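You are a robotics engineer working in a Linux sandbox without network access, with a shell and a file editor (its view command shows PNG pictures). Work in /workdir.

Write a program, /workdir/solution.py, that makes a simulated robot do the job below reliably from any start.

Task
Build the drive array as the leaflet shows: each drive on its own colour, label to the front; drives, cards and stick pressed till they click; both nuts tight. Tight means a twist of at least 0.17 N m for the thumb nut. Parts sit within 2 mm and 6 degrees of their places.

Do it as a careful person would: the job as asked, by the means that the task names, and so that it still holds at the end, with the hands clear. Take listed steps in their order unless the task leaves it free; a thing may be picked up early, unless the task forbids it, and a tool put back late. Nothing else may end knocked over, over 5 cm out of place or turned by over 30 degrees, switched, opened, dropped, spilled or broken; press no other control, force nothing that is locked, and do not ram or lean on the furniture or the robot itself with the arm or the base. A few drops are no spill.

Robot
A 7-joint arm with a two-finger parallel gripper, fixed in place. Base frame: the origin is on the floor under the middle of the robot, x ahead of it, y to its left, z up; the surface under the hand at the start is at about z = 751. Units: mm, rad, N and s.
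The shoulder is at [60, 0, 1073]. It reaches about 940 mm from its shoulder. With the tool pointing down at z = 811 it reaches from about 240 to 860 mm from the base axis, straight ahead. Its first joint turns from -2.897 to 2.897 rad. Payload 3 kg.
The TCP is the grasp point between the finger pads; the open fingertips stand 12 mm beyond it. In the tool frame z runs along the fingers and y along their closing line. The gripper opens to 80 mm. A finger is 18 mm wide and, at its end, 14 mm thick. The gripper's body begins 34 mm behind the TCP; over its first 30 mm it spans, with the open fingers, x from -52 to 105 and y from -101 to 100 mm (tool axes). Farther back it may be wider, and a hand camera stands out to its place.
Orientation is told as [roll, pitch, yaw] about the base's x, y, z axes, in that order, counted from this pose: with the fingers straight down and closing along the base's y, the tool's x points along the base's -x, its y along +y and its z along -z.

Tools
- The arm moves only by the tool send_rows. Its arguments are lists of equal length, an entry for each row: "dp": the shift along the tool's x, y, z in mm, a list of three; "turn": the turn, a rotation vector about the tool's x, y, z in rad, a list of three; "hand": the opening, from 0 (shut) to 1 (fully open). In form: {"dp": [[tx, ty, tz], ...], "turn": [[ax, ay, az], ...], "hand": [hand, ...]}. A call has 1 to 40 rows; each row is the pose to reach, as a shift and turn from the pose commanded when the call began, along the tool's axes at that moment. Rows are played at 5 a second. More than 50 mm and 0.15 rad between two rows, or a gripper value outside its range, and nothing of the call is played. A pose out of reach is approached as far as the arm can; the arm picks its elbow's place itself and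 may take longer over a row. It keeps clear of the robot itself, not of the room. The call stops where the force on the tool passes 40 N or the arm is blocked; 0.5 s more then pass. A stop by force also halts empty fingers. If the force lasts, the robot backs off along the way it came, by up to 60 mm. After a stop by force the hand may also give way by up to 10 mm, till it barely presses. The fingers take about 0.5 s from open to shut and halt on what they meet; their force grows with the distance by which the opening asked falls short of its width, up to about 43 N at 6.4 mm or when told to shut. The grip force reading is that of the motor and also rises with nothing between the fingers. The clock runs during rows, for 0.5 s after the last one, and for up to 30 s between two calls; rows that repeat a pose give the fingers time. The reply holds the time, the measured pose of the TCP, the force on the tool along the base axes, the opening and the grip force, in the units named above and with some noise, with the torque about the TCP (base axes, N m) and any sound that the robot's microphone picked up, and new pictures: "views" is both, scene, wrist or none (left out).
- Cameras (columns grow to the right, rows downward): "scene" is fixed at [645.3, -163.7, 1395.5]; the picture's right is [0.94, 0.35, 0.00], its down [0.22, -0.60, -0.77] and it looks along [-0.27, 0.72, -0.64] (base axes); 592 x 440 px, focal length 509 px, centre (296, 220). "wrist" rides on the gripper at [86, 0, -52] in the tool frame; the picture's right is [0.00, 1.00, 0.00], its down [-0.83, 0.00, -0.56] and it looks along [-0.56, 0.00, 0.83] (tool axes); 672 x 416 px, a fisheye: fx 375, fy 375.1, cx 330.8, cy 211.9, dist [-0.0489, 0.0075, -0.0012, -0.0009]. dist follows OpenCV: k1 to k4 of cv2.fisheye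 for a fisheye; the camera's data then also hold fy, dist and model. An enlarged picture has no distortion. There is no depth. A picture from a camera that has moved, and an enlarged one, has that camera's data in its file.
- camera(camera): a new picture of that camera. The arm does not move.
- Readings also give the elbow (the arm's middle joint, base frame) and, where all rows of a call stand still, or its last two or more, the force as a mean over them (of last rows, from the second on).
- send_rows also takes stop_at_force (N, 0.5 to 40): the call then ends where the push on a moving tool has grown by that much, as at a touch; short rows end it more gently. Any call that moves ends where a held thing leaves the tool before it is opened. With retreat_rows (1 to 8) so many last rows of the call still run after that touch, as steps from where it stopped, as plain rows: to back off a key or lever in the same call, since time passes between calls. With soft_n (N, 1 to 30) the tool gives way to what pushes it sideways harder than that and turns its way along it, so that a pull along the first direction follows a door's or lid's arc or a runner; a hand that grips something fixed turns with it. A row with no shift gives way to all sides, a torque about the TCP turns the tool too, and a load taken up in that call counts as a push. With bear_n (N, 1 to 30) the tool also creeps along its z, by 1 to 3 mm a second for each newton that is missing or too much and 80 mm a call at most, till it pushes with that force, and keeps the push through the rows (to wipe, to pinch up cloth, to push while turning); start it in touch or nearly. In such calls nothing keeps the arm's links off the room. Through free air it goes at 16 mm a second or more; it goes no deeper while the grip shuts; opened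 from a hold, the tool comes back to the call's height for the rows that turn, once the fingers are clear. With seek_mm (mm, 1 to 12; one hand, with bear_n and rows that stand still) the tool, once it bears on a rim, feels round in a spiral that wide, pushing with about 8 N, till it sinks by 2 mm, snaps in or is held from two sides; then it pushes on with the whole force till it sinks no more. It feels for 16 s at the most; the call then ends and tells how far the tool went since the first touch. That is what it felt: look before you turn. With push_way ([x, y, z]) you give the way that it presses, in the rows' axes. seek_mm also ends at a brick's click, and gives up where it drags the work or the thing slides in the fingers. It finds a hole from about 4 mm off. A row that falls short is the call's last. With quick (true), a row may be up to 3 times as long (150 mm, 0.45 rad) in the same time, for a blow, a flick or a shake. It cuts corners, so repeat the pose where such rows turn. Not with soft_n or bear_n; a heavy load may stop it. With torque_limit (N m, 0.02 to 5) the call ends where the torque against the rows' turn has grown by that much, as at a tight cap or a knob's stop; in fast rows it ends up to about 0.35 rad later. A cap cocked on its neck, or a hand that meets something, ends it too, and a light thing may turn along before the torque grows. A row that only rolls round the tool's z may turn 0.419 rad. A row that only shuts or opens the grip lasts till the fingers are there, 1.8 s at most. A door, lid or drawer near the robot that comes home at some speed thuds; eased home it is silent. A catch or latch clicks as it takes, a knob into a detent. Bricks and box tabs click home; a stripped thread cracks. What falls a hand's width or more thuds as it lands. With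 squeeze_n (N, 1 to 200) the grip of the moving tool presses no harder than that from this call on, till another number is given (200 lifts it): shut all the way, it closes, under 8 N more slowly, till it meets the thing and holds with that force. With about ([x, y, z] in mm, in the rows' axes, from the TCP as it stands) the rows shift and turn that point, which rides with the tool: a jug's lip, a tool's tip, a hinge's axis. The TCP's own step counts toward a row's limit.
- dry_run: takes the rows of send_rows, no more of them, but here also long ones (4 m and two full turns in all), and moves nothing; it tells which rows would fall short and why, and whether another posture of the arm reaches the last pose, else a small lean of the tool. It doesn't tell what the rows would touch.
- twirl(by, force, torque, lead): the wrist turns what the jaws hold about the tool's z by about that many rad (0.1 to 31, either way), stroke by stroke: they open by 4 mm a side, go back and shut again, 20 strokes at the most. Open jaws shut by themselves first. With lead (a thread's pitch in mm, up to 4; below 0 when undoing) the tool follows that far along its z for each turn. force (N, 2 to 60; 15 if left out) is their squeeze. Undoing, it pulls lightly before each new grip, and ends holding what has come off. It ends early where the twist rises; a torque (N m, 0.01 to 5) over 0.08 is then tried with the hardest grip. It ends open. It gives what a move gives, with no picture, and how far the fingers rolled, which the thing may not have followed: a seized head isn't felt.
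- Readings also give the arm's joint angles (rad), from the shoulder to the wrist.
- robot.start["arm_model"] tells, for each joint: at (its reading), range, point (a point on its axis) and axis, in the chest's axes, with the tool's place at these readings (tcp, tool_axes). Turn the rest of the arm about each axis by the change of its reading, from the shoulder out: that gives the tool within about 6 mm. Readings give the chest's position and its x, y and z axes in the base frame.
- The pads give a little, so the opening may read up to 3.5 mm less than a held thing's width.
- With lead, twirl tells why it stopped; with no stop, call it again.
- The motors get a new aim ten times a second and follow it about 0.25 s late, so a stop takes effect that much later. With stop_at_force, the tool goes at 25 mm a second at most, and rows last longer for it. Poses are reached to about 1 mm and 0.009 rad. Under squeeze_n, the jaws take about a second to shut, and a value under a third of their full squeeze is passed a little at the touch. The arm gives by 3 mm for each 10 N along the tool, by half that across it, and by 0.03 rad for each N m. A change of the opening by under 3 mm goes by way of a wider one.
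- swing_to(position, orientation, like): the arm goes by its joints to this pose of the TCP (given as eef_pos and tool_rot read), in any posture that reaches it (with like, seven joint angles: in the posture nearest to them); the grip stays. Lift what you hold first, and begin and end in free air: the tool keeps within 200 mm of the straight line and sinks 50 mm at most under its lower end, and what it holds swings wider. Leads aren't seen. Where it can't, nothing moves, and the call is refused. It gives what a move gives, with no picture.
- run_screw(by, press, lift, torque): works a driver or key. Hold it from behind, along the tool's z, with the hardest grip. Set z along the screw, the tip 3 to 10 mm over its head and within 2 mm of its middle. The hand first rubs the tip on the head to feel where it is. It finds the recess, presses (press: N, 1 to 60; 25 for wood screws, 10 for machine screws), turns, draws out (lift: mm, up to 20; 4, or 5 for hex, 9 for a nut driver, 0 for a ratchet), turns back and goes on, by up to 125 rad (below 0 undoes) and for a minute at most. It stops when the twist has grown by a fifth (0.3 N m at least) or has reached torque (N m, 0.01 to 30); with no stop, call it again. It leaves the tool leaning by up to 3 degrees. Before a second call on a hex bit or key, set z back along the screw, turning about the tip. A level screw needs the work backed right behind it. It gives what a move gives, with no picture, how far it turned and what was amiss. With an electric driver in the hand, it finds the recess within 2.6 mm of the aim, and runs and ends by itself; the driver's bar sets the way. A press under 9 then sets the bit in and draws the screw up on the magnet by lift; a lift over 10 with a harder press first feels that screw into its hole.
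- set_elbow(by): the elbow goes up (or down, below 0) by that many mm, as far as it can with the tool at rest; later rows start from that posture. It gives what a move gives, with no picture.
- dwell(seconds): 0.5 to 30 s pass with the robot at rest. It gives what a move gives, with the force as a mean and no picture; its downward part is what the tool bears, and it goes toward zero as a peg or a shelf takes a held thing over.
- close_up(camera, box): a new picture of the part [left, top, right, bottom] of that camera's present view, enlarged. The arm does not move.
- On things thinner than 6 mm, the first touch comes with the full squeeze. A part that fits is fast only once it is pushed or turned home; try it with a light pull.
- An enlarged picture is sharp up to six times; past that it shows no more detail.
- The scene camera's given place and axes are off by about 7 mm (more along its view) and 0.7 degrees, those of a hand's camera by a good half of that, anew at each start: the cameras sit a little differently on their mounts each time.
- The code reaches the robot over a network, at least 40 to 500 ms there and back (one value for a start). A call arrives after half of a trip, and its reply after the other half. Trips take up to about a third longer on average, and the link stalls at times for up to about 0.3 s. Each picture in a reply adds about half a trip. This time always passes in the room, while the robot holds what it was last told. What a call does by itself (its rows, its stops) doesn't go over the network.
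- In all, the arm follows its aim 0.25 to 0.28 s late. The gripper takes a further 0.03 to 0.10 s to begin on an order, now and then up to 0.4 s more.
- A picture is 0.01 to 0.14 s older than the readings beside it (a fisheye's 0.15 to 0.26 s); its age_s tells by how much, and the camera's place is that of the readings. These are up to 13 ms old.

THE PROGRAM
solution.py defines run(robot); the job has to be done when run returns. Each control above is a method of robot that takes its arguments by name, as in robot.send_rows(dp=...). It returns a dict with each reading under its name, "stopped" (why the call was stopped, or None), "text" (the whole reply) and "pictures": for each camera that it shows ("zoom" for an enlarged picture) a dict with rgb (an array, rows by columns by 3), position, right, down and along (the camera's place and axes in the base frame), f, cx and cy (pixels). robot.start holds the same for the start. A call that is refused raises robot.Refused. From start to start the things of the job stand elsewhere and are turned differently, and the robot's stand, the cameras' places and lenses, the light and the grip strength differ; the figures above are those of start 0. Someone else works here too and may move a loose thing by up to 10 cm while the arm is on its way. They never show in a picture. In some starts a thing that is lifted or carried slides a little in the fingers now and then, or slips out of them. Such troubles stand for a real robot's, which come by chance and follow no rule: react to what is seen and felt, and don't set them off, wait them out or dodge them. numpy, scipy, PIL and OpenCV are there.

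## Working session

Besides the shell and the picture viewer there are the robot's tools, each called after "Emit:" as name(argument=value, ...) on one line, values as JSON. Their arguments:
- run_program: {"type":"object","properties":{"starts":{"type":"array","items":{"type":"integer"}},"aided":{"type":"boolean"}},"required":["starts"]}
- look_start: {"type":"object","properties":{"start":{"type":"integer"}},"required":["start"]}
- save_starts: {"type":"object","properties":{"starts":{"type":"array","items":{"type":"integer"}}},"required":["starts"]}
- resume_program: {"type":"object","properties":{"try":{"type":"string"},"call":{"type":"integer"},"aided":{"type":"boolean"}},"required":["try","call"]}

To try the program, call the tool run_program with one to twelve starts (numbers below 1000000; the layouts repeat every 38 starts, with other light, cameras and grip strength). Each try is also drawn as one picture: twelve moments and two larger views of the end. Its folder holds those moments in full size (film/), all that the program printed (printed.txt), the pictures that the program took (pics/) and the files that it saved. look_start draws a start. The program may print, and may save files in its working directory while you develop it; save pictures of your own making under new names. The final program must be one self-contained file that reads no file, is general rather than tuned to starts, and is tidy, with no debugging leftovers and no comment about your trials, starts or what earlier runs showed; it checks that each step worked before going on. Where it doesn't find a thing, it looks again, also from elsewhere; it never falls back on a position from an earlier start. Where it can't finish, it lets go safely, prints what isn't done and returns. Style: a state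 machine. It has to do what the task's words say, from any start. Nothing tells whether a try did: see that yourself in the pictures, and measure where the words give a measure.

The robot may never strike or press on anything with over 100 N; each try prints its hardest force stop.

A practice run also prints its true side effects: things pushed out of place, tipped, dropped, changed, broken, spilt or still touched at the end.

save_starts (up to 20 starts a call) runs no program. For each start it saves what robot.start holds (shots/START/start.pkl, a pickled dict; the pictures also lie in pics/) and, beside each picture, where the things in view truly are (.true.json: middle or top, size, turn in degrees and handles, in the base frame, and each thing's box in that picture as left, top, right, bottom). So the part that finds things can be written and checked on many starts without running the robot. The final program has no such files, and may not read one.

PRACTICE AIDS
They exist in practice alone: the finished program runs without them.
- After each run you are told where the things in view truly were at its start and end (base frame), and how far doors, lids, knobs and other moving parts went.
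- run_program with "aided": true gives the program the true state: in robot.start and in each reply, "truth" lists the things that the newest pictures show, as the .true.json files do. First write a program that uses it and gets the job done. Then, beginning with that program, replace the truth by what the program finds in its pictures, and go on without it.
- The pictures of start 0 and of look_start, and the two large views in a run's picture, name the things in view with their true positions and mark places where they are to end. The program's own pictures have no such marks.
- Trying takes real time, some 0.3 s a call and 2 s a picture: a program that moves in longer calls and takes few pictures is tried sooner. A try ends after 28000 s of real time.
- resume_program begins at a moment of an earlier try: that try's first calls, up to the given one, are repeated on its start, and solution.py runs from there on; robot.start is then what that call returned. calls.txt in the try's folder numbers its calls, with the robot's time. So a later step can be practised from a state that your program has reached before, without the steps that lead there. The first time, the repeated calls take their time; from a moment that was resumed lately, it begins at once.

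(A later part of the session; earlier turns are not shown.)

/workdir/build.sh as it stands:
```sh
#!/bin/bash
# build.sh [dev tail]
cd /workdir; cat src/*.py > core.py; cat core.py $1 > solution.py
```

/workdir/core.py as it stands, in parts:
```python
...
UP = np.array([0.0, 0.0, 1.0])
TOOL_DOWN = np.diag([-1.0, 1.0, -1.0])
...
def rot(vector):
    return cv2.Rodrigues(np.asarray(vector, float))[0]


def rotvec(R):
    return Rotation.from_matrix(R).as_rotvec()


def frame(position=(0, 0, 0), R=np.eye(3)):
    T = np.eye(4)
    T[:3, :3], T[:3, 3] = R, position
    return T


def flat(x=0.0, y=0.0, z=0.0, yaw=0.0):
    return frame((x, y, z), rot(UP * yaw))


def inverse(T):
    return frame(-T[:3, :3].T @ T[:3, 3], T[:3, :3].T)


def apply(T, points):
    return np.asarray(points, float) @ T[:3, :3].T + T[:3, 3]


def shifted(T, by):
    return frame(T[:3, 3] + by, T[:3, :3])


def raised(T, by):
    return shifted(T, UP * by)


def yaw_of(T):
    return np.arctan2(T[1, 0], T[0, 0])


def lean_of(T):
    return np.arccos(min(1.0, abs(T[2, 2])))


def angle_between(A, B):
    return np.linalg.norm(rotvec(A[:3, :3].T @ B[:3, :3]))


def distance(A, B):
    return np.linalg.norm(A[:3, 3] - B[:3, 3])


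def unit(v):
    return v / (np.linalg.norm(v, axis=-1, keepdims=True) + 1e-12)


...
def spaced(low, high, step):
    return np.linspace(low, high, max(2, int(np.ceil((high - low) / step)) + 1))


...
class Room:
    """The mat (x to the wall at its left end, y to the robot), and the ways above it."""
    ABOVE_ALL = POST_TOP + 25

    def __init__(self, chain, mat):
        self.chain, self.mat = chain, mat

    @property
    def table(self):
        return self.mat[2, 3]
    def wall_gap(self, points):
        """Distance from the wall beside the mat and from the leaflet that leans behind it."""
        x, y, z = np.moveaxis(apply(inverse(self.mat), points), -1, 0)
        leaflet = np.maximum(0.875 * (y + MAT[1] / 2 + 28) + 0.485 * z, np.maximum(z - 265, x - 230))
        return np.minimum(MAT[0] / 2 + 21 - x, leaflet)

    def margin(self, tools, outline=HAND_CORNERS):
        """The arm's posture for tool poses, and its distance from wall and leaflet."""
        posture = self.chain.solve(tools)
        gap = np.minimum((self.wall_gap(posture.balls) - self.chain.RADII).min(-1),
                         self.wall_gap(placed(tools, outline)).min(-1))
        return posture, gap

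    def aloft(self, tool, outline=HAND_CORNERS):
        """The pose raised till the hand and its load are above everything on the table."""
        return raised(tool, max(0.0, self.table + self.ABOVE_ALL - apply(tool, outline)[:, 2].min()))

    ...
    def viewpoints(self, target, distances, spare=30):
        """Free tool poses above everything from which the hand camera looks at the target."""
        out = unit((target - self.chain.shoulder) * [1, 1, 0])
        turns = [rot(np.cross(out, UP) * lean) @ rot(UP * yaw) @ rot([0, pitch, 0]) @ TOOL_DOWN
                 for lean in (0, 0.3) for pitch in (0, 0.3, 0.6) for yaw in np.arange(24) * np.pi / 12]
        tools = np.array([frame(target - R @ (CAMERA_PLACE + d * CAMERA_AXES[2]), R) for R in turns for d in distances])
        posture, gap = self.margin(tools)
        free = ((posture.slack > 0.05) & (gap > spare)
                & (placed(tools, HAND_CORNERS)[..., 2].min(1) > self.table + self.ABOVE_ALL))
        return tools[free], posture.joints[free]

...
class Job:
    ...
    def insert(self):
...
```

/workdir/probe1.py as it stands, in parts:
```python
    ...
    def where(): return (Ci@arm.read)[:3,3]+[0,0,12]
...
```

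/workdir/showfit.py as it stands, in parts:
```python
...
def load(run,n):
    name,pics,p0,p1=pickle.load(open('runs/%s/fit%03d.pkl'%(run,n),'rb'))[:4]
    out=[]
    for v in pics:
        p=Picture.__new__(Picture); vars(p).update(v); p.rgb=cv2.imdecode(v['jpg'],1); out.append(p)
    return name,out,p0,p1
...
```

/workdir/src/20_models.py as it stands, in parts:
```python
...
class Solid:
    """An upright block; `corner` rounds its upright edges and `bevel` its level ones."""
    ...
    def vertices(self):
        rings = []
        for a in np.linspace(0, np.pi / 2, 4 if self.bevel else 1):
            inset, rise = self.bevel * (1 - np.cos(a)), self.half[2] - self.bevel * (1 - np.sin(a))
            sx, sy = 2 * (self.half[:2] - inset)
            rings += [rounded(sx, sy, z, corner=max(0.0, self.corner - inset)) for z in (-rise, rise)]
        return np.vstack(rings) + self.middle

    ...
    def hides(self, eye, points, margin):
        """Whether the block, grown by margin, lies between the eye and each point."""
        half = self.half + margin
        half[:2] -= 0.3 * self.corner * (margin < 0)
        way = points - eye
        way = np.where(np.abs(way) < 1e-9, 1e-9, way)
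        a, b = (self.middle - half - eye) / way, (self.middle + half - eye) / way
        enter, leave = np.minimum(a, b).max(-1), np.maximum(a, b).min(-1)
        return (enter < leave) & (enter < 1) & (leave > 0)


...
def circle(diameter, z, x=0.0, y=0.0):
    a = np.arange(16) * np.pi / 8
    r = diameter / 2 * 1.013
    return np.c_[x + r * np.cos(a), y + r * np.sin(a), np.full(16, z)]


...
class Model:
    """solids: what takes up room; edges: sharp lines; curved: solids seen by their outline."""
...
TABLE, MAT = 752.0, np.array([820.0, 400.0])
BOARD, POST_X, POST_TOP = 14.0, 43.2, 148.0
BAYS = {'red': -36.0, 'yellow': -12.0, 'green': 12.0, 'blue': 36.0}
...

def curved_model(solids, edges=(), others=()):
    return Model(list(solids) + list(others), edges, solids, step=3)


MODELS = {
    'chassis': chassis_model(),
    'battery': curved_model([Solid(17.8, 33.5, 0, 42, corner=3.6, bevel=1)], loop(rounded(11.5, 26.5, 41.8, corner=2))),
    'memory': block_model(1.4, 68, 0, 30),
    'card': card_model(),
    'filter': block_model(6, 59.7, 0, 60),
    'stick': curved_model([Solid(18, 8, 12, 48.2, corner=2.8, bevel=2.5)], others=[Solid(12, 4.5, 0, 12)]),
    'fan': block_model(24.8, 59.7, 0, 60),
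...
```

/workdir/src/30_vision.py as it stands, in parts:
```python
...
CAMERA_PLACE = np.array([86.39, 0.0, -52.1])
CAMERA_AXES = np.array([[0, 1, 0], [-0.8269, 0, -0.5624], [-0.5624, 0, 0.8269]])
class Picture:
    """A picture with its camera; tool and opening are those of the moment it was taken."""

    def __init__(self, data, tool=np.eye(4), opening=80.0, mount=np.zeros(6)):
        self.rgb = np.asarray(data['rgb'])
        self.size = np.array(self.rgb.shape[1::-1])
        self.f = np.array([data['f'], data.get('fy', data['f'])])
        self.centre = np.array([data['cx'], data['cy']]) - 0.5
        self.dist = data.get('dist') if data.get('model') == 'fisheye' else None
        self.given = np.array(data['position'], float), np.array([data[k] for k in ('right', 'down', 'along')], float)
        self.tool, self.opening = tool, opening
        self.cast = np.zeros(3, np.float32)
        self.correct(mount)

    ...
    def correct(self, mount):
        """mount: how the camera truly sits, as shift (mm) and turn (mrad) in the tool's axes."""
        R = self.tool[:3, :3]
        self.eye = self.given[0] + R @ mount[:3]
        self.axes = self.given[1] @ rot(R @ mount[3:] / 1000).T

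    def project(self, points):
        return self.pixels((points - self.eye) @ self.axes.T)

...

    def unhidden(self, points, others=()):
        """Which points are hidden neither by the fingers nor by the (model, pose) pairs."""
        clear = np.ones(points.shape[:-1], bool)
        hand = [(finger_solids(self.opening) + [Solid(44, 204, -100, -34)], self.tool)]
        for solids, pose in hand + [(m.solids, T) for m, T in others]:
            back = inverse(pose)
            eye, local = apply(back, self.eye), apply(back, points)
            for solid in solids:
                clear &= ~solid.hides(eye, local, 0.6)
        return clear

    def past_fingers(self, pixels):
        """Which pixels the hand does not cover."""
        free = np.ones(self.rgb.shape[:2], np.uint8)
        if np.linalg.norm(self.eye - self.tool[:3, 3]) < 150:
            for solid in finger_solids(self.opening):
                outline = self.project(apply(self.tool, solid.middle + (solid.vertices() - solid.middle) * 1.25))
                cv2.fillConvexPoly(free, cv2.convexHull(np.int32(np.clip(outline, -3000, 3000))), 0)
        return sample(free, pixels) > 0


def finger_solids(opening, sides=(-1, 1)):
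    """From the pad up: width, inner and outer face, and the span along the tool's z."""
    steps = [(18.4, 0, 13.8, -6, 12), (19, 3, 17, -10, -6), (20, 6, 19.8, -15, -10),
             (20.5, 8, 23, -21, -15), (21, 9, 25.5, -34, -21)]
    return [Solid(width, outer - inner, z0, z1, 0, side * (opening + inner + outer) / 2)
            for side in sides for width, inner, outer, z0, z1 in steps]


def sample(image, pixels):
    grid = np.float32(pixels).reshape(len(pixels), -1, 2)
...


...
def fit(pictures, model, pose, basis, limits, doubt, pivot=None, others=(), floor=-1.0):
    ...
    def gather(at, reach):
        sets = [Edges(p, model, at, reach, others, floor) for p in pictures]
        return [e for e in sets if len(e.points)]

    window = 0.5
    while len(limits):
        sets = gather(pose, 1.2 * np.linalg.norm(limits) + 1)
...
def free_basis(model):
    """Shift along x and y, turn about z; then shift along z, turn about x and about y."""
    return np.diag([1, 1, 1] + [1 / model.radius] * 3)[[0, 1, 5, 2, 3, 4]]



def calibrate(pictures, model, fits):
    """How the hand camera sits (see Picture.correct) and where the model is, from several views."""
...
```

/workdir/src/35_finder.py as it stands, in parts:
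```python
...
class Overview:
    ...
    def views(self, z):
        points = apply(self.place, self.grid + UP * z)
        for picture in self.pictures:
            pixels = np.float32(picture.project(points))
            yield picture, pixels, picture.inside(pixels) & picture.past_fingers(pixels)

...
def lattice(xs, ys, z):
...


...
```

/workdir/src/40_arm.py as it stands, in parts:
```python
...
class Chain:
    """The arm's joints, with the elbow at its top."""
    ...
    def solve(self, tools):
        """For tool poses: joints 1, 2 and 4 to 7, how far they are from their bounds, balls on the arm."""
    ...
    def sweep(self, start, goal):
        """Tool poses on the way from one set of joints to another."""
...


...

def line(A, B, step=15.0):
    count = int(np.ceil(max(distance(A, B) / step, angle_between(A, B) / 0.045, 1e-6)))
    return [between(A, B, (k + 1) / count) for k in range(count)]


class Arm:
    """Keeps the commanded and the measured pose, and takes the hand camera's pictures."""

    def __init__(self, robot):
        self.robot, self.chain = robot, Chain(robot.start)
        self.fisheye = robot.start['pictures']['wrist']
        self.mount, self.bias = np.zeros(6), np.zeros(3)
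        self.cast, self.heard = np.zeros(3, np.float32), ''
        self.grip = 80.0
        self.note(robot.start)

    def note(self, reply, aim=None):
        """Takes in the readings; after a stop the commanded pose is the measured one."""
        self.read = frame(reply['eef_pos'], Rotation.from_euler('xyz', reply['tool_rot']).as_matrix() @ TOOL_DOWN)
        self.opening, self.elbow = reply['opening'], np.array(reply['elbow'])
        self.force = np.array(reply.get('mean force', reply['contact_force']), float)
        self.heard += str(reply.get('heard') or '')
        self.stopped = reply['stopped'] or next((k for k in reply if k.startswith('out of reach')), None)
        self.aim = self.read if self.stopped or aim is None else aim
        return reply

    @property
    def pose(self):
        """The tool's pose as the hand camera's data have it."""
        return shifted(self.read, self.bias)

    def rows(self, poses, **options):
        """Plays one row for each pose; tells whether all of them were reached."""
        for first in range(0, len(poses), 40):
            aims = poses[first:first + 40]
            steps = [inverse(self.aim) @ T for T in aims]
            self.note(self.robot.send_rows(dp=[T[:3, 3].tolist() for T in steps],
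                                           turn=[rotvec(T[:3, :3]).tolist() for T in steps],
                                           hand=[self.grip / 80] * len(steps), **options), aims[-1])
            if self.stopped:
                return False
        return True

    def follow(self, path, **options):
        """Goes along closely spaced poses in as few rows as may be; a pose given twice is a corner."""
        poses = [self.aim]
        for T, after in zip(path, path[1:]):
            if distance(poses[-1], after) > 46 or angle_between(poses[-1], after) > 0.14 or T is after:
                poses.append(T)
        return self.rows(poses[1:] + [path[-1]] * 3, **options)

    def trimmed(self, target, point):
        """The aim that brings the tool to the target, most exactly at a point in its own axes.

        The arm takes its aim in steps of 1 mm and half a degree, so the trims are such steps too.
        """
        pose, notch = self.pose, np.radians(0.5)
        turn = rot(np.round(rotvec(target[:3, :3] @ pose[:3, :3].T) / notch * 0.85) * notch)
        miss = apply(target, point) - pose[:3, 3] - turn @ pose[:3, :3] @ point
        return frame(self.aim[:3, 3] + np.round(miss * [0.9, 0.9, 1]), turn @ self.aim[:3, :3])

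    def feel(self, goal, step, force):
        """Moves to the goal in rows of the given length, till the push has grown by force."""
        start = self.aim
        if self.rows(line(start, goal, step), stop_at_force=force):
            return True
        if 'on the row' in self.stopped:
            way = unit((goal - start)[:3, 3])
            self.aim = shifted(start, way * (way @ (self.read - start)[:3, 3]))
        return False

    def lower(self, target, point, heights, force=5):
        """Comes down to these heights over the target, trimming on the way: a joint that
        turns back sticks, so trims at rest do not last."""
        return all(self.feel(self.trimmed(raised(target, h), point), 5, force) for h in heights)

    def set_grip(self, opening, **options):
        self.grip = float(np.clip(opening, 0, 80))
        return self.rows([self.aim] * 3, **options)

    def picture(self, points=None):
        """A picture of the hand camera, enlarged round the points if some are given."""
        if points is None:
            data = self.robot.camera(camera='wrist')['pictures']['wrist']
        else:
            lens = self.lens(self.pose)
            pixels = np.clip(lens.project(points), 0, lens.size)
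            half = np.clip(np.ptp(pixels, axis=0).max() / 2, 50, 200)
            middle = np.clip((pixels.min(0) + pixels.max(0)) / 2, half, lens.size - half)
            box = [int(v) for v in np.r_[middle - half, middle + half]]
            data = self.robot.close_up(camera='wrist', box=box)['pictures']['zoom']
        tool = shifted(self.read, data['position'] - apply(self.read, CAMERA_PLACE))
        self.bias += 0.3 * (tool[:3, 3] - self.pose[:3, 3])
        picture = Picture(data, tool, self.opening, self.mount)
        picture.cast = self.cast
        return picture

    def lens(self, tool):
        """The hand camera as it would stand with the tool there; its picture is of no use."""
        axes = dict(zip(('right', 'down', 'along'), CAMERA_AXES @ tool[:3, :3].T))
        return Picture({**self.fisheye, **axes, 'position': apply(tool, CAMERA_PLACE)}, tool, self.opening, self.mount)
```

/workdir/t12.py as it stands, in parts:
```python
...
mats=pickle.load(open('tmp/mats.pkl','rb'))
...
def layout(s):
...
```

View /workdir/tmp/v.png

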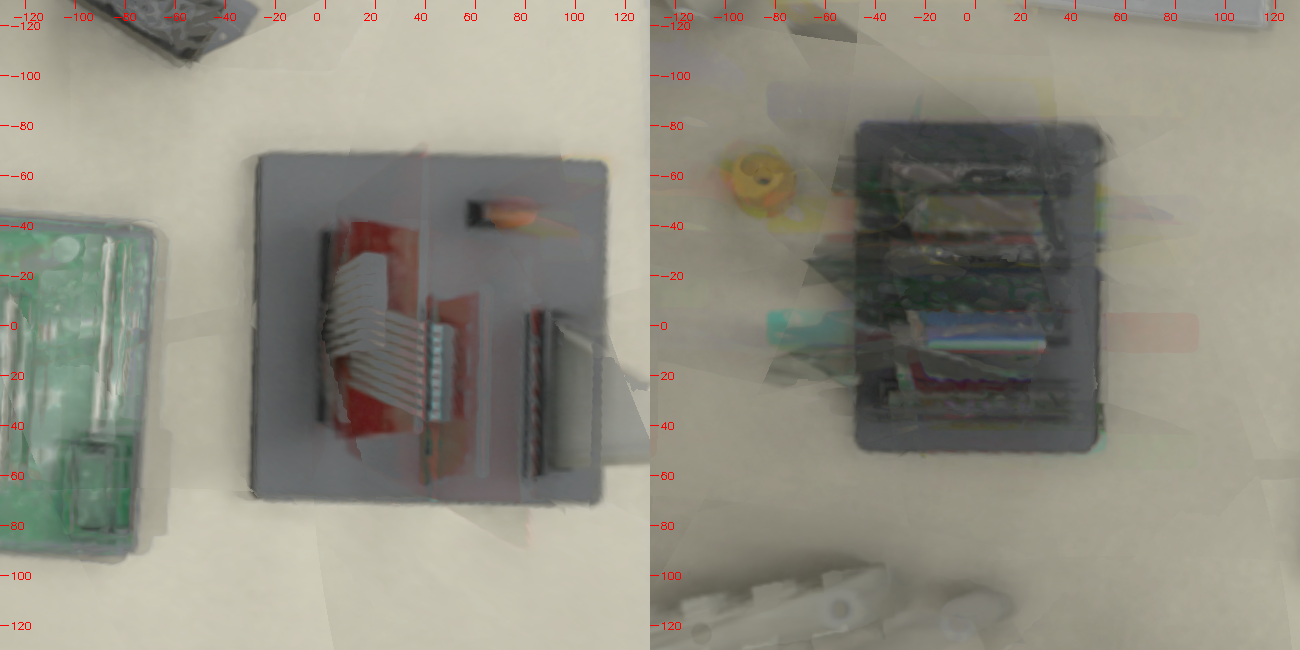

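```bash
cd /workdir && python3 - <<'EOF'
p='/workdir/src/20_models.py'; s=open(p).read()
s=s.replace("""        half = self.half + margin
        half[:2] -= 0.3 * self.corner * (margin < 0)
""","""        half = self.half + margin
        if margin < 0:
            half = half - 0.45 * self.bevel - np.array([0.3, 0.3, 0]) * self.corner
""")
s=s.replace("""    'stick': curved_model([Solid(18, 8, 12, 48.2, corner=2.8, bevel=2.5)], others=[Solid(12, 4.5, 0, 12)]),""",
"""    'stick': curved_model([Solid(18, 8, 12, 48.2, corner=2.8, bevel=2.5), Solid(12, 4.5, 0, 12.5)]),""")
s=s.replace("""def curved_model(solids, edges=(), others=()):
    return Model(list(solids) + list(others), edges, solids, step=3)""","""def curved_model(solids, edges=()):
    return Model(solids, edges, solids, step=3)""")
open(p,'w').write(s)

p='/workdir/src/30_vision.py'; s=open(p).read()
s=s.replace('''    """A picture with its camera; tool and opening are those of the moment it was taken."""

    def __init__(self, data, tool=np.eye(4), opening=80.0, mount=np.zeros(6)):''','''    """A picture with its camera, which sits on `carrier`; screens: (solids, pose) of the robot."""

    def __init__(self, data, carrier, mount, screens):''')
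s=s.replace("        self.tool, self.opening = tool, opening\n","        self.carrier, self.screens = carrier, screens\n")
s=s.replace('''in the tool's axes."""
        R = self.tool[:3, :3]''','''in the carrier's axes."""
        R = self.carrier[:3, :3]''')
a=s.index("    def unhidden("); b=s.index("def finger_solids")
s=s[:a]+'''    def unhidden(self, points, others=()):
        """Which points are hidden neither by the robot nor by the (model, pose) pairs."""
        clear = np.ones(points.shape[:-1], bool)
        for solids, pose in self.screens + [(m.solids, T) for m, T in others]:
            back = inverse(pose)
            eye, local = apply(back, self.eye), apply(back, points)
            for solid in solids:
                clear &= ~solid.hides(eye, local, 0.6)
        return clear

    @functools.cached_property
    def past_robot(self):
        """For each pixel, 1 where the robot does not cover it."""
        free = np.ones(self.rgb.shape[:2], np.uint8)
        for solids, pose in self.screens:
            for solid in solids:
                v = (apply(pose, solid.middle + (solid.vertices() - solid.middle) * 1.25) - self.eye) @ self.axes.T
                if v[:, 2].min() > 5:
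                    cv2.fillConvexPoly(free, cv2.convexHull(np.int32(np.clip(self.pixels(v), -3000, 3000))), 0)
        return free


'''+s[b:]
s=s.replace("        return [e for e in sets if len(e.points)]\n\n    window = 0.5\n","        return [e for e in sets if len(e.points)]\n\n")
s=s.replace("[[0, 1, 5, 2, 3, 4]]\n\n\n\n","[[0, 1, 5, 2, 3, 4]]\n\n\n")
open(p,'w').write(s)

p='/workdir/src/35_finder.py'; s=open(p).read()
s=s.replace("picture.past_fingers(pixels)","(sample(picture.past_robot, pixels) > 0)")
open(p,'w').write(s)

p='/workdir/src/40_arm.py'; s=open(p).read()
a=s.index("class Arm:")
s=s[:a]+'''class Arm:
    """Keeps the commanded and the measured pose; a move tells whether it ran to its end."""

    def __init__(self, robot):
        self.robot, self.chain = robot, Chain(robot.start)
        self.bias, self.grip, self.heard = np.zeros(3), 80.0, ''
        self.note(robot.start)

    def note(self, reply, aim=None):
        """Takes in the readings; after a stop the commanded pose is the measured one."""
        self.read = frame(reply['eef_pos'], Rotation.from_euler('xyz', reply['tool_rot']).as_matrix() @ TOOL_DOWN)
        self.opening, self.elbow = reply['opening'], np.array(reply['elbow'])
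        self.force = np.array(reply.get('mean force', reply['contact_force']), float)
        self.heard += str(reply.get('heard') or '')
        self.stopped = reply['stopped'] or next((k for k in reply if k.startswith('out of reach')), None)
        self.aim = self.read if self.stopped or aim is None else aim
        return not self.stopped

    @property
    def pose(self):
        """The tool's pose as the hand camera's data have it."""
        return shifted(self.read, self.bias)

    def rows(self, poses, **options):
        """Plays one row for each pose."""
        for first in range(0, len(poses), 40):
            aims = poses[first:first + 40]
            steps = [inverse(self.aim) @ T for T in aims]
            reply = self.robot.send_rows(dp=[T[:3, 3].tolist() for T in steps],
                                         turn=[rotvec(T[:3, :3]).tolist() for T in steps],
                                         hand=[self.grip / 80] * len(steps), **options)
            if not self.note(reply, aims[-1]):
                return False
        return True

    def move(self, goal):
        return self.rows(line(self.aim, goal, 35))

    def rest(self, rows=2):
        return self.rows([self.aim] * rows)

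    def swing(self, goal):
        """Goes by the joints, and so keeps the elbow at its top."""
        like = np.insert(self.chain.solve(goal).joints, 2, 0.0)
        angles = Rotation.from_matrix(goal[:3, :3] @ TOOL_DOWN).as_euler('xyz')
        try:
            reply = self.robot.swing_to(position=goal[:3, 3].tolist(), orientation=angles.tolist(), like=like.tolist())
        except self.robot.Refused:
            joints = self.chain.solve(self.aim).joints, self.chain.solve(goal).joints
            return self.rows(self.chain.sweep(*joints)[1:-1] + [goal])
        return self.note(reply, goal)

    def feel(self, goal, force, step=5):
        """Moves slowly to the goal, till the push has grown by force."""
        start = self.aim
        if self.rows(line(start, goal, step), stop_at_force=force):
            return True
        if 'on the row' in self.stopped:
            way = unit((goal - start)[:3, 3])
            self.aim = shifted(start, way * (way @ (self.read - start)[:3, 3]))
        return False

    def trimmed(self, target, point):
        """The aim that brings the tool to the target, most exactly at a point in its own axes.

        The arm takes its aim in steps of 1 mm and half a degree, so the trims are such steps too.
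        """
        pose, notch = self.pose, np.radians(0.5)
        turn = rot(np.round(rotvec(target[:3, :3] @ pose[:3, :3].T) / notch * 0.85) * notch)
        miss = apply(target, point) - pose[:3, 3] - turn @ pose[:3, :3] @ point
        return frame(self.aim[:3, 3] + np.round(miss * [0.85, 0.85, 1]), turn @ self.aim[:3, :3])

    def lower(self, target, point, heights, force=5):
        """Comes down to these heights over the target and trims on the way, since joints at rest stick."""
        return all(self.feel(self.trimmed(raised(target, h), point), force) for h in heights)

    def seek(self):
        """Feels round on a rim till the held part sinks."""
        self.rows([self.aim] * 3, bear_n=10, seek_mm=4, push_way=(self.aim[:3, :3].T @ -UP).tolist())
        self.aim = self.read

    def set_grip(self, opening):
        self.grip = float(np.clip(opening, 0, 80))
        return self.rest(3)


class Eyes:
    """The two cameras; mounts: how each of them truly sits (see Picture.correct)."""

    def __init__(self, arm):
        self.arm, self.robot = arm, arm.robot
        self.first = self.robot.start['pictures']
        self.mounts = {'wrist': np.zeros(6), 'scene': np.zeros(6)}
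        self.casts = {'wrist': np.zeros(3, np.float32), 'scene': np.zeros(3, np.float32)}

    def wrap(self, camera, data, tool):
        fingers = finger_solids(self.arm.opening)
        if camera == 'wrist':
            carrier, screens = tool, [(fingers + [Solid(44, 204, -100, -34)], tool)]
        else:
            shoulder, elbow, balls = self.arm.chain.shoulder, self.arm.elbow, self.arm.chain.solve(tool).balls
            links = [(a, b, 60) for a, b in ((shoulder - UP * 330, shoulder), (shoulder, elbow), (elbow, balls[-1]))]
            spots = [(p, r) for a, b, r in links for p in np.linspace(a, b, 4)] + list(zip(balls, Chain.RADII))
            cubes = [Solid(1.7 * r, 1.7 * r, z - r, z + r, x, y) for (x, y, z), r in spots]
            carrier, screens = np.eye(4), [(fingers + BODY, tool), (cubes, np.eye(4))]
        picture = Picture(data, carrier, self.mounts[camera], screens)
        picture.cast = self.casts[camera]
        return picture

    def lens(self, camera, tool):
        """The camera as it would stand with the tool there; its picture is of no use."""
        data = dict(self.first[camera])
        if camera == 'wrist':
            data.update(zip(('right', 'down', 'along'), CAMERA_AXES @ tool[:3, :3].T), position=apply(tool, CAMERA_PLACE))
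        return self.wrap(camera, data, tool)

    def picture(self, camera, points=None):
        """A new picture, enlarged round the points if some are given."""
        arm = self.arm
        if points is None:
            data = self.robot.camera(camera=camera)['pictures'][camera]
        else:
            lens = self.lens(camera, arm.pose)
            pixels = np.clip(lens.project(points), 0, lens.size)
            shape = np.ones(2) if camera == 'wrist' else lens.size / lens.size[0]
            half = shape * np.clip((np.ptp(pixels, axis=0) / shape).max() / 2, 50, 200)
            middle = np.clip((pixels.min(0) + pixels.max(0)) / 2, half, lens.size - half)
            box = [int(v) for v in np.r_[middle - half, middle + half]]
            data = self.robot.close_up(camera=camera, box=box)['pictures']['zoom']
        tool = arm.pose
        if camera == 'wrist':
            tool = shifted(arm.read, data['position'] - apply(arm.read, CAMERA_PLACE))
            arm.bias += 0.3 * (tool - arm.pose)[:3, 3]
        return self.wrap(camera, data, tool)
'''
s=s.replace("def line(A, B, step=15.0):\n    count = int(np.ceil(max(distance(A, B) / step, angle_between(A, B) / 0.045, 1e-6)))","def line(A, B, step):\n    count = int(np.ceil(max(distance(A, B) / step, angle_between(A, B) / 0.1, 1e-6)))")
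open(p,'w').write(s)
EOF
cat > src/50_room.py <<'EOF'

# ----------------------------------------------------------------------------- room for the hand

def skin(solids, step):
    """Points on the outer faces of some blocks."""
    faces = []
    for solid in solids:
        grid = np.array(list(itertools.product(*[spaced(-h, h, step) for h in solid.half])))
        faces.append(grid[(np.abs(grid) > solid.half - 1e-6).any(1)] + solid.middle)
    points = np.vstack(faces)
    probes = points[:, None] + 0.5 * np.vstack([np.eye(3), -np.eye(3)])
    return points[(np.min([solid.gap(probes) for solid in solids], axis=0) > 0.1).any(1)]


BODY = [Solid(39, 202, -46, -34), Solid(48, 204, -64, -46), Solid(56, 206, -80, -64), Solid(64, 208, -126, -80),
        Solid(25, 32, -81, -45, -40), Solid(31, 27, -79, -45, 91), Solid(50, 14, -98, -68, 56),
        Solid(70, 68, -152, -113, 0, -58)]
BODY_SKIN, FINGER_SKIN = skin(BODY, 6), skin(finger_solids(0, [1]), 3)
BODY_CORNERS = np.vstack([s.vertices() for s in BODY])


def hand_corners(opening=80.0):
    return np.vstack([BODY_CORNERS, Solid(18.6, opening + 28, -6, 12).vertices()])


HAND_CORNERS = hand_corners()


def placed(tools, points):
    return points @ np.swapaxes(tools[..., :3, :3], -1, -2) + tools[..., None, :3, 3]


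class Relief:
    """For each height, how far a spot on the table is from the nearest thing that stands higher."""
    CELL, SIZE = 0.5, MAT + 200

    def __init__(self, mat, obstacles):
        self.back = inverse(mat @ flat(*-self.SIZE / 2))
        shapes = [apply(self.back @ pose, solid.vertices()) for model, pose in obstacles for solid in model.solids]
        tops = np.array([2 * np.ceil(shape[:, 2].max() / 2 - 0.1) for shape in shapes])
        self.tops = np.unique(tops)
        free = np.ones(np.int32(self.SIZE[::-1] / self.CELL), np.uint8)
        self.layers = np.full((len(self.tops) + 1, *free.shape), 255, np.uint8)
        for level in reversed(range(len(self.tops))):
            for k in np.flatnonzero(tops == self.tops[level]):
                cv2.fillConvexPoly(free, cv2.convexHull(np.int32(shapes[k][:, :2] / self.CELL * 8)), 0, shift=3)
            self.layers[level] = cv2.convertScaleAbs(cv2.distanceTransform(free, cv2.DIST_L2, 5), alpha=4 * self.CELL)

    def gaps(self, tools, points):
        """For each tool pose, the gaps beside points that are given in its axes."""
        p = placed(np.float32(self.back @ tools), np.float32(points))
        column, row = (np.clip(np.int32(p[..., k] / self.CELL + 0.5), 0, self.layers.shape[2 - k] - 1) for k in (0, 1))
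        return self.layers[np.searchsorted(self.tops, p[..., 2] - 1.5), row, column] / np.float32(4) * (p[..., 2] > 0.3)

    def finger_gap(self, tools, openings):
        sides = [tools @ frame(R=np.diag([1, side, 1])) for side in (1, -1)]
        for side in sides:
            side[..., :3, 3] += side[..., :3, 1] * np.reshape(openings, (-1, 1)) / 2
        return np.min([self.gaps(side, FINGER_SKIN).min(-1) for side in sides], axis=0)

    def body_gap(self, tools, balls):
        gap = self.gaps(tools, BODY_SKIN).min(-1)
        for sink, girth in ((1.0, 0.6), (0.8, 0.85), (0.5, 1.0)):
            beside = self.gaps(np.eye(4), balls - sink * Chain.RADII[:, None] * UP) - girth * Chain.RADII
            gap = np.minimum(gap, np.where(beside < 0, 0, 60).min(-1))
        return gap


class Room:
    """The mat (x to the wall at its left end, y to the robot), and the ways above it."""
    ABOVE_ALL = POST_TOP + 27

    def __init__(self, chain, mat):
        self.chain, self.mat = chain, mat

    @property
    def table(self):
        return self.mat[2, 3]

    def wall_gap(self, points):
        """Distance from the wall beside the mat and from the leaflet that leans behind it."""
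        x, y, z = np.moveaxis(apply(inverse(self.mat), points), -1, 0)
        leaflet = np.maximum(0.875 * (y + MAT[1] / 2 + 28) + 0.485 * z, np.maximum(z - 265, x - 230))
        return np.minimum(MAT[0] / 2 + 21 - x, leaflet)

    def margin(self, tools, outline=HAND_CORNERS):
        """The arm's posture for tool poses, and its distance from wall and leaflet."""
        posture = self.chain.solve(tools)
        gap = np.minimum((self.wall_gap(posture.balls) - self.chain.RADII).min(-1),
                         self.wall_gap(placed(tools, outline)).min(-1))
        return posture, gap

    def too_low(self, tools, outline):
        return self.table + self.ABOVE_ALL - placed(tools, outline)[..., 2].min(-1)

    def aloft(self, tool, outline=HAND_CORNERS):
        """The pose raised till the hand and its load are above everything on the table."""
        return raised(tool, max(0.0, self.too_low(tool, outline)))

    def legs(self, start, goal, outline, depth=3):
        """Stops on the way between two poses aloft, so that no swing sinks; and all poses passed."""
        passed = self.chain.sweep(*(self.chain.solve(T).joints for T in (start, goal)))
        dips = self.too_low(np.array(passed), outline)
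        if dips.max() < 8 or depth == 0:
            return [goal], passed
        stop = raised(passed[dips.argmax()], dips.max() + 10)
        first, second = self.legs(start, stop, outline, depth - 1), self.legs(stop, goal, outline, depth - 1)
        return first[0] + second[0], first[1] + second[1]

    def route(self, start, goal, outline):
        """Stops between two poses aloft, by a detour where the wall asks for it."""
        middle = self.chain.solve(frame(self.mat[:3, 3] + UP * 330, TOOL_DOWN)).joints
        ways = [[start, goal]]
        for share in (0.4, 1.0):
            a, b = (self.aloft(self.chain.tool(np.r_[(q + share * (middle - q))[:5], q[5]]), outline)
                    for q in self.chain.solve(np.array([start, goal])).joints)
            ways += [[start, a, goal], [start, b, goal], [start, a, b, goal]]
        best, best_gap = None, -np.inf
        for way in ways:
            stops, passed = (sum(lists, []) for lists in zip(*[self.legs(a, b, outline) for a, b in zip(way, way[1:])]))
            gaps = self.margin(np.array(passed), outline)[1]
            gap = min(gaps.min() - min(gaps[0], gaps[-1], 30) + 1, 0)
            if gap > best_gap:
                best, best_gap = stops, gap
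            if gap == 0:
                break
        return best

    def viewpoints(self, target, distances, spare=30):
        """Free tool poses above everything from which the hand camera looks at the target."""
        out = unit((target - self.chain.shoulder) * [1, 1, 0])
        turns = [rot(np.cross(out, UP) * lean) @ rot(UP * yaw) @ rot([0, pitch, 0]) @ TOOL_DOWN
                 for lean in (0, 0.3) for pitch in (0, 0.3, 0.6) for yaw in np.arange(24) * np.pi / 12]
        tools = np.array([frame(target - R @ (CAMERA_PLACE + d * CAMERA_AXES[2]), R) for R in turns for d in distances])
        posture, gap = self.margin(tools)
        free = (posture.slack > 0.05) & (gap > spare) & (self.too_low(tools, HAND_CORNERS) < 0)
        return tools[free], posture.joints[free]
EOF
cat > src/55_parts.py <<'EOF'

# ----------------------------------------------------------------------------- parts and grips

# A way to grip: across the part's x (axis 0) or y (axis 1), whose faces are `width` apart, `length`
# long and reach from `low` up to `top`; they lie `middle` off the part's origin.
Jaws = namedtuple('Jaws', 'axis width length low top cost middle', defaults=(0.0, 0.0))

# turns: how many turns about z leave it the same (0: any); lifted: how high its holder keeps it;
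# entry: how far it slides into its seat; click: whether it is pressed home; weight: in N.
Kind = namedtuple('Kind', 'turns lifted entry click weight jaws')
KINDS = {
    'battery': Kind(2, 0, 8, False, 0.5, [Jaws(0, 17.8, 28, 10, 41.5), Jaws(1, 33.5, 12, 10, 41.5)]),
    'memory': Kind(2, 6, 5, True, 0.2, [Jaws(0, 4, 64, 10, 29), Jaws(1, 68, 1.4, 10, 30, 0.3)]),
    'card': Kind(1, 6, 8, True, 0.4, [Jaws(0, 1.6, 91.7, 46, 64)]),
    'filter': Kind(2, 6, 10, False, 0.2, [Jaws(0, 6, 59.7, 20, 60, 0.2), Jaws(1, 59.7, 6, 20, 60)]),
    'stick': Kind(2, 6, 11, True, 0.2, [Jaws(1, 8, 13, 16, 47), Jaws(0, 18, 3, 16, 47, 0.1)]),
    'fan': Kind(2, 0, 10, False, 0.8, [Jaws(1, 59.7, 24.8, 20, 60), Jaws(0, 24.8, 59.7, 20, 60, 0.2)]),
    'comb': Kind(1, 0, 134, False, 0.6, [Jaws(0, 20, 96, 20, 60, middle=2.3)]),
    'sleeve': Kind(0, 0, 74, False, 0.5, [Jaws(0, 15, 1, 10, 57)]),
    'drive': Kind(1, 6, 54, True, 1.2, [Jaws(0, 69.8, 9.2, 80, 110), Jaws(1, 9.6, 69.8, 80, 110, 0.2)]),
    'plate': Kind(2, 0, 17, False, 1.5, [Jaws(0, 14, 58, 4, 19.5)]),
    'nut': Kind(0, 0, 13, False, 0.4, [Jaws(0, 24, 1, 10, 20)]),
}

PAD, PAD_POINTS = np.array([0.0, 0.0, 3.0]), np.array([(x, 0, z) for x in range(-8, 9, 2) for z in range(-5, 12, 2)])
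LEANS = np.radians([0, 7, -7, 14, -14, 21, -21, 28, -28, 36, -36, 45, -45, 55, -55, 65, -65])

# hold: the tool's pose in the part's frame
Grip = namedtuple('Grip', 'hold width cost')


@functools.lru_cache(None)
def grips_of(kind):
    """All firm grips on a kind of part; the cost grows with lean, leverage and a small hold."""
    model, grips = MODELS[kind], []
    for jaws in KINDS[kind].jaws:
        across = np.eye(3)[jaws.axis]
        along = np.cross(UP, across)
        reach = jaws.length / 2 - 4
        offsets = spaced(0, reach, 11) if reach > 2 else [0, 3, 6.5] if kind == 'drive' else [0]
        for side, offset, lean, depth in itertools.product((1, -1), np.unique([offsets, np.negative(offsets)]),
                                                           LEANS, (8, 4.5, 1)):
            y, z = side * across, rot(across * lean) @ -UP
            R = np.c_[np.cross(y, z), y, z]
            hold = frame(across * jaws.middle + along * offset + UP * (jaws.top - depth) - R @ PAD, R)
            pad = apply(hold, PAD_POINTS)
            on = (np.abs(pad @ along) < jaws.length / 2 + 0.6) & (pad[:, 2] > jaws.low) & (pad[:, 2] < jaws.top)
            share = on.mean() * 18 / min(max(jaws.length, 2), 18)
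            hand = np.vstack([BODY_SKIN[BODY_SKIN[:, 2] > -70], FINGER_SKIN[::3] + [0, jaws.width / 2 + 3, 0],
                              FINGER_SKIN[::3] * [1, -1, 1] - [0, jaws.width / 2 + 3, 0]])
            if share > 0.3 and min(s.gap(apply(hold, hand)).min() for s in model.solids) > 1:
                leverage = abs(offset) / (30 if KINDS[kind].click else 80)
                cost = jaws.cost + 0.8 * abs(lean) + lean ** 2 + leverage + 2 * max(0.9 - share, 0) ** 2
                grips.append(Grip(hold, jaws.width, cost))
    return grips


class Thing:
    """A part, with its step in the leaflet and the seats (in the chassis' frame) that it may take."""

    def __init__(self, step, name, kind, colours, seats):
        self.step, self.name, self.kind, self.colours, self.seats = step, name, kind, colours, seats
        self.model = MODELS[kind]
        self.turns, self.lifted, self.entry, self.click, self.weight, _ = KINDS[kind]
        self.pose = self.seat = self.holder = None
        self.done = False

    @property
    def twins(self):
        """The turns about its z after which it is the same."""
        count = self.turns or 18
        return np.array([flat(yaw=2 * np.pi * k / count) for k in range(count)])

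    def holder_at(self, pose):
        """(model, pose) of the plate and the slot that it stands in."""
        x, y = 2 * self.model.solids[0].half[:2]
        solids = [Solid(x + 50, y + 40, -self.lifted, 0), Solid(x + 6, y + 6, 0, 10)]
        return Model(solids), flat(*pose[:3, 3], yaw_of(pose))


def leaflet_parts():
    """The parts in the leaflet's order."""
    def posts(z):
        return [flat(-POST_X, 0, z), flat(POST_X, 0, z, np.pi)]

    def drives(step, *colours):
        return [Thing(step, f'{c} drive', 'drive', [None, c], [flat(0, BAYS[c], 20)]) for c in colours]

    def pair(step, name, kind, colour, z):
        return [Thing(step, f'{n} {name}', kind, [colour], posts(BOARD + z)) for n in ('first', 'second')]

    return [Thing(2, 'purple battery', 'battery', ['purple'], [flat(-107.3, -37.6, BOARD)]),
            Thing(2, 'memory card', 'memory', ['teal'], [flat(-108, 24, BOARD)]),
            Thing(3, 'red controller card', 'card', ['crimson'], [flat(-72, 0, BOARD)]),
            Thing(4, 'dust filter', 'filter', ['white'], [flat(110.4, 14.5, BOARD)]),
            Thing(4, 'orange stick', 'stick', ['orange'], [flat(95, -48, BOARD)]),
            Thing(5, 'fan', 'fan', ['black'], [flat(79.5, 14.5, BOARD)]),
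            *pair(6, 'comb', 'comb', 'white', 0), *pair(7, 'sleeve', 'sleeve', 'steel', 60),
            *drives(8, 'green', 'blue'), *drives(9, 'yellow', 'red'),
            Thing(10, 'top plate', 'plate', ['steel', 'black'], [flat(0, 0, BOARD + 117)]),
            *pair(11, 'thumb nut', 'nut', 'brass', 121)]


# start, end: the part's poses; openings: of the fingers there; seated: whether the end is its seat
Plan = namedtuple('Plan', 'cost grip start end openings seated')

# For each grip: the least cost of taking or leaving the part, and the pose and the opening for it.
Choice = namedtuple('Choice', 'cost pose opening')


class Planner:
    """Chooses a grip that the hand has room for where a part is and where it goes."""
    TAKE, LEAVE = (14, 9, 5.5), (8, 5.5, 3.5)

    def __init__(self, room, obstacles, part):
        self.room, self.part = room, part
        self.relief = Relief(room.mat, obstacles)
        self.grips = grips_of(part.kind)
        self.holds = np.array([grip.hold for grip in self.grips])
        self.widths = np.array([grip.width for grip in self.grips])
        self.costs = np.array([grip.cost for grip in self.grips])

    def reach_costs(self, tools, rise):
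        """The cost of tool poses, and of the ways straight up from them, to the arm and at the walls."""
        lifted = np.stack([tools] * 3)
        lifted[..., 2, 3] += np.array([0, rise / 2, rise])[:, None]
        posture, gap = self.room.margin(lifted, hand_corners(self.widths.max() + 10))
        q = posture.joints
        cost = (3 * np.maximum(1.1 - q[..., 2], 0) + np.maximum(np.abs(q[..., 3]) - 0.6, 0)
                + 2 * np.maximum(0.45 - q[..., 4], 0) + 3 * np.maximum(0.1 - posture.slack, 0)
                + np.maximum(1 - gap / 25, 0))
        return np.where((posture.slack > 0) & (gap > 3), cost, np.inf).max(0), posture.balls[0]

    def choose(self, poses, spares, usable=True):
        """The Choice among equal poses of the part, for the grips that are usable."""
        count = len(self.grips)
        best = Choice(np.full(count, np.inf), np.zeros((count, 4, 4)), np.zeros(count))
        for pose in poses:
            k = np.flatnonzero(usable & (best.cost > 0.05))
            cost, balls = self.reach_costs(pose @ self.holds[k], self.room.table + self.room.ABOVE_ALL - pose[2, 3])
            k, cost, balls = (v[cost < best.cost[k]] for v in (k, cost, balls))
            tools = pose @ self.holds[k]
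            gap = self.relief.body_gap(tools, balls)
            k, tools, cost = (v[gap > 2.5] for v in (k, tools, cost + np.maximum(1 - gap / 10, 0)))
            for spare, surcharge in zip(spares, (0, 0.15, 0.5)):
                opening = np.minimum(self.widths[k] + spare, 80)
                gap = self.relief.finger_gap(tools, opening)
                total = np.where(gap > 0.9, cost + surcharge + 1.5 * np.maximum(1 - gap / 4, 0), np.inf)
                better = total < best.cost[k]
                best.cost[k[better]], best.pose[k[better]], best.opening[k[better]] = total[better], pose, opening[better]
        return best

    def join(self, take, leave, seated):
        total = self.costs + take.cost + leave.cost
        k = total.argmin()
        return Plan(total[k], self.grips[k], take.pose[k], leave.pose[k], (take.opening[k], leave.opening[k]), seated)

    def cheapest(self, choice, count=40):
        total = self.costs + choice.cost
        return total <= min(np.sort(total)[:count][-1], 99)

    def free_spots(self):
        """Poses on the mat, in easy reach, with the most room round them."""
        points = apply(self.room.mat, lattice(range(-320, 241, 20), range(-120, 141, 20), 0))
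        around = np.vstack([circle(d, 1) for d in (1, 60, 120, 170)])
        room = np.minimum(self.relief.gaps(np.eye(4), points[:, None] + around), 30)
        awkward = np.abs(np.linalg.norm((points - self.room.chain.shoulder)[:, :2], axis=1) - 500)
        score = room.mean(1) - np.maximum(awkward - 60, 0) / 15 - 100 * (room[:, :32].min(1) < 28)
        spots = []
        while len(spots) < 3 and score.max() > -50:
            spots.append(flat(*points[score.argmax()]))
            score[np.linalg.norm(points - spots[-1][:3, 3], axis=1) < 90] = -100
        return spots

    def plan(self, pose, seats, detour=1.5):
        """The cheapest Plan: to a seat, or to a free spot from where another grip takes it there."""
        part = self.part
        upright = np.array([part.kind != 'nut' or lean_of(hold) < 0.01 for hold in self.holds])
        take = self.choose(pose @ part.twins, self.TAKE)
        leave = self.choose(seats, self.LEAVE, upright)
        best = self.join(take, leave, True)
        bound = (self.costs + take.cost).min() + (self.costs + leave.cost).min() + self.costs.min() + detour
        if best.cost > bound and part.kind not in ('card', 'memory'):
            first, second = self.cheapest(take), self.cheapest(leave)
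            for spot in self.free_spots():
                for yaw in np.arange(0, 2 * np.pi / part.turns, np.pi / 6) if part.turns else [0]:
                    poses = spot @ flat(yaw=yaw) @ part.twins
                    there = self.join(take, self.choose(poses, self.TAKE, first), False)
                    if there.cost < best.cost:
                        cost = there.cost + self.join(self.choose(poses, self.TAKE, second), leave, True).cost + detour
                        if cost < best.cost:
                            best = there._replace(cost=cost)
        return best
EOF
cat t12.py
```

```text
from t10 import *
import sys
mats=pickle.load(open('tmp/mats.pkl','rb'))
KEY={'battery':'battery','memory':'memory','card':'controller','filter':'filter','stick':'stick','fan':'fan','comb':'comb','sleeve':'sleeve','plate':'plate','nut':'nut'}
def layout(s):
    T=truth_all(s); parts=leaflet_parts(); used=[]
    for p in parts:
        key=KEY.get(p.kind) or p.colours[1]+' array'
        c=[t for t in T if key in t['name'] and not any(t is u for u in used)]
        if not c: print('  missing',p.name); continue
        t=c[0]; used.append(t)
        p.pose=flat(*t['centre'][:2],752+p.lifted,np.radians(t['yaw']))@{'comb':flat(2.3,0,0,np.pi),'card':flat(4)}.get(p.kind,np.eye(4))
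    t=[t for t in T if 'chassis' in t['name']][0]
    return flat(*t['centre'][:2],752,np.radians(t['yaw'])),[p for p in parts if p.pose is not None]
if __name__=='__main__':
  for s in map(int,sys.argv[1:]):
    C,parts=layout(s); room=Room(Chain(pickle.load(open(f'shots/{s}/start.pkl','rb'))),mats[s]); out=[]; t0=time.time()
    for p in parts:
        pl=Planner(room,[(MODELS['chassis'],C)]+[(q.model,q.pose) for q in parts if q is not p])
        seats=[x for x in p.seats if not any(q.done and q.kind==p.kind and distance(q.pose,C@x)<1 for q in parts)]
        grips=p.grips if p.kind!='nut' else [g for g in p.grips if lean_of(g.hold)<.01]
        r=pl.plan(p,grips,[p.pose@t for t in p.twins],[C@x@t for x in seats for t in p.twins])
        if r is None:
            spot=[flat(60+480*np.cos(yaw_of(mats[s])-np.pi/2),480*np.sin(yaw_of(mats[s])-np.pi/2),950,a) for a in np.arange(8)*np.pi/4]
            a=pl.plan(p,p.grips,[p.pose@t for t in p.twins],spot); b=pl.plan(p,grips,spot,[C@x@t for x in seats for t in p.twins])
            out.append(p.kind.upper()+(' regrasp' if a and b else ' NONE-pick' if b else ' NONE-place')+' r=%d'%np.linalg.norm(p.pose[:2,3]-[60,0])); p.pose=C@seats[0]
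        else:
            h=r.grip.hold; out.append('%s %.1f w%d l%d o%d z%d'%(p.kind[:4],r.cost,r.grip.width,round(np.degrees(lean_of(h))),np.linalg.norm(apply(h,PAD)[:2]),p.model.height-apply(h,PAD)[2])); p.pose=r.end
        p.done=True
    print(s,'%.0fs'%(time.time()-t0),' | '.join(out if len(sys.argv)<5 else [o for o in out if 'r=' in o or float(o.split()[1])>2.2]),flush=True)
```

```bash
cd /workdir && python3 - <<'EOF'
p='/workdir/src/55_parts.py'; s=open(p).read()
s=s.replace("""        for side, offset, lean, depth in itertools.product((1, -1), np.unique([offsets, np.negative(offsets)]),
                                                           LEANS, (8, 4.5, 1)):""","""        sides = (1, -1) if KINDS[kind].turns == 1 else (1,)
        for side, offset, lean, depth in itertools.product(sides, np.unique([offsets, np.negative(offsets)]),
                                                           LEANS, (8, 4.5, 1)):""")
open(p,'w').write(s)
s=open('/workdir/t12.py').read()
s=s[:s.index("if __name__")]+'''def obstacles(C,parts,p): return [(MODELS['chassis'],C)]+[(q.model,q.pose) for q in parts if q is not p]+[q.holder for q in parts if q.holder]
def seats_of(C,parts,p): return np.array([C@x@t for x in p.seats if not any(q.done and q.kind==p.kind and distance(q.pose,C@x)<1 for q in parts) for t in p.twins])
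def setup(s):
    C,parts=layout(s); room=Room(Chain(pickle.load(open(f'shots/{s}/start.pkl','rb'))),mats[s])
    for p in parts:
        if p.lifted: p.holder=p.holder_at(p.pose)
    return C,parts,room
def tell(p,r):
    h=r.grip.hold; return '%s %.1f w%d l%d o%d z%d'%(p.kind[:4],r.cost,r.grip.width,round(np.degrees(lean_of(h))),np.linalg.norm(apply(h,PAD)[:2]),p.model.height-apply(h,PAD)[2])
if __name__=='__main__':
  for s in map(int,sys.argv[1:]):
    C,parts,room=setup(s); out=[]; t0=time.time()
    for p in parts:
        pl=Planner(room,obstacles(C,parts,p),p); seats=seats_of(C,parts,p)
        r=pl.plan(p.pose,seats); txt=''
        if np.isfinite(r.cost) and not r.seated:
            txt='VIA '+tell(p,r)+' > '; r=pl.plan(r.end,seats,9)
        if not np.isfinite(r.cost):
            out.append(p.kind.upper()+(' NONE-pick' if np.isinf(pl.choose(p.pose@p.twins,pl.TAKE).cost.min()) else '')+(' NONE-place' if np.isinf(pl.choose(seats,pl.LEAVE).cost.min()) else '')+' r=%d'%np.linalg.norm(p.pose[:2,3]-[60,0])); p.pose=seats[0]
        else:
            if txt or r.cost>2.5 or len(sys.argv)<4: out.append(txt+tell(p,r))
            p.pose=r.end
        p.done=True
    print(s,'%.0fs'%(time.time()-t0),' | '.join(out),flush=True)
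'''
open('/workdir/t12.py','w').write(s)
EOF
./build.sh; python3 -c "
from core import *
import time
print(len(BODY_SKIN),len(FINGER_SKIN))
for k in KINDS: t=time.time(); print(k,len(grips_of(k)),'%.1f'%(time.time()-t),end='; ')"; echo; python3 t12.py 9 7
```

```text
2790 562
battery 204 0.1; memory 376 0.2; card 698 0.9; filter 384 0.2; stick 204 0.1; fan 486 0.2; comb 766 0.4; sleeve 51 0.0; drive 1158 0.8; plate 121 0.2; nut 51 0.0; 
9 15s batt 0.3 w33 l14 o0 z8 | memo 2.4 w4 l7 o28 z2 | card 1.6 w1 l0 o41 z8 | filt 0.0 w59 l0 o0 z8 | stic 0.2 w18 l0 o0 z2 | fan 0.3 w59 l14 o0 z4 | comb 1.2 w20 l21 o33 z8 | VIA comb 3.2 w20 l7 o2 z8 > comb 1.6 w20 l14 o44 z1 | slee 0.4 w15 l0 o0 z8 | slee 0.0 w15 l0 o0 z8 | driv 0.9 w9 l0 o0 z4 | driv 0.0 w69 l0 o0 z8 | driv 1.1 w69 l0 o6 z4 | driv 0.0 w69 l0 o0 z8 | plat 0.5 w14 l14 o0 z1 | nut 0.2 w24 l0 o0 z4 | nut 0.8 w24 l0 o0 z8
7 11s batt 0.5 w33 l14 o0 z5 | MEMORY NONE-place r=565 | card 1.9 w1 l0 o41 z8 | filt 0.0 w59 l0 o0 z8 | stic 0.3 w8 l7 o0 z2 | fan 0.5 w59 l14 o0 z4 | COMB NONE-pick r=594 | COMB NONE-place r=639 | slee 0.3 w15 l14 o0 z4 | slee 0.8 w15 l0 o0 z8 | driv 1.1 w9 l0 o0 z4 | driv 0.0 w69 l0 o0 z8 | driv 1.2 w69 l0 o6 z4 | driv 0.0 w69 l0 o0 z8 | plat 0.8 w14 l14 o0 z1 | VIA nut 2.9 w24 l14 o0 z4 > nut 0.9 w24 l0 o0 z1 | VIA nut 2.8 w24 l14 o0 z4 > nut 0.9 w24 l0 o0 z1
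```

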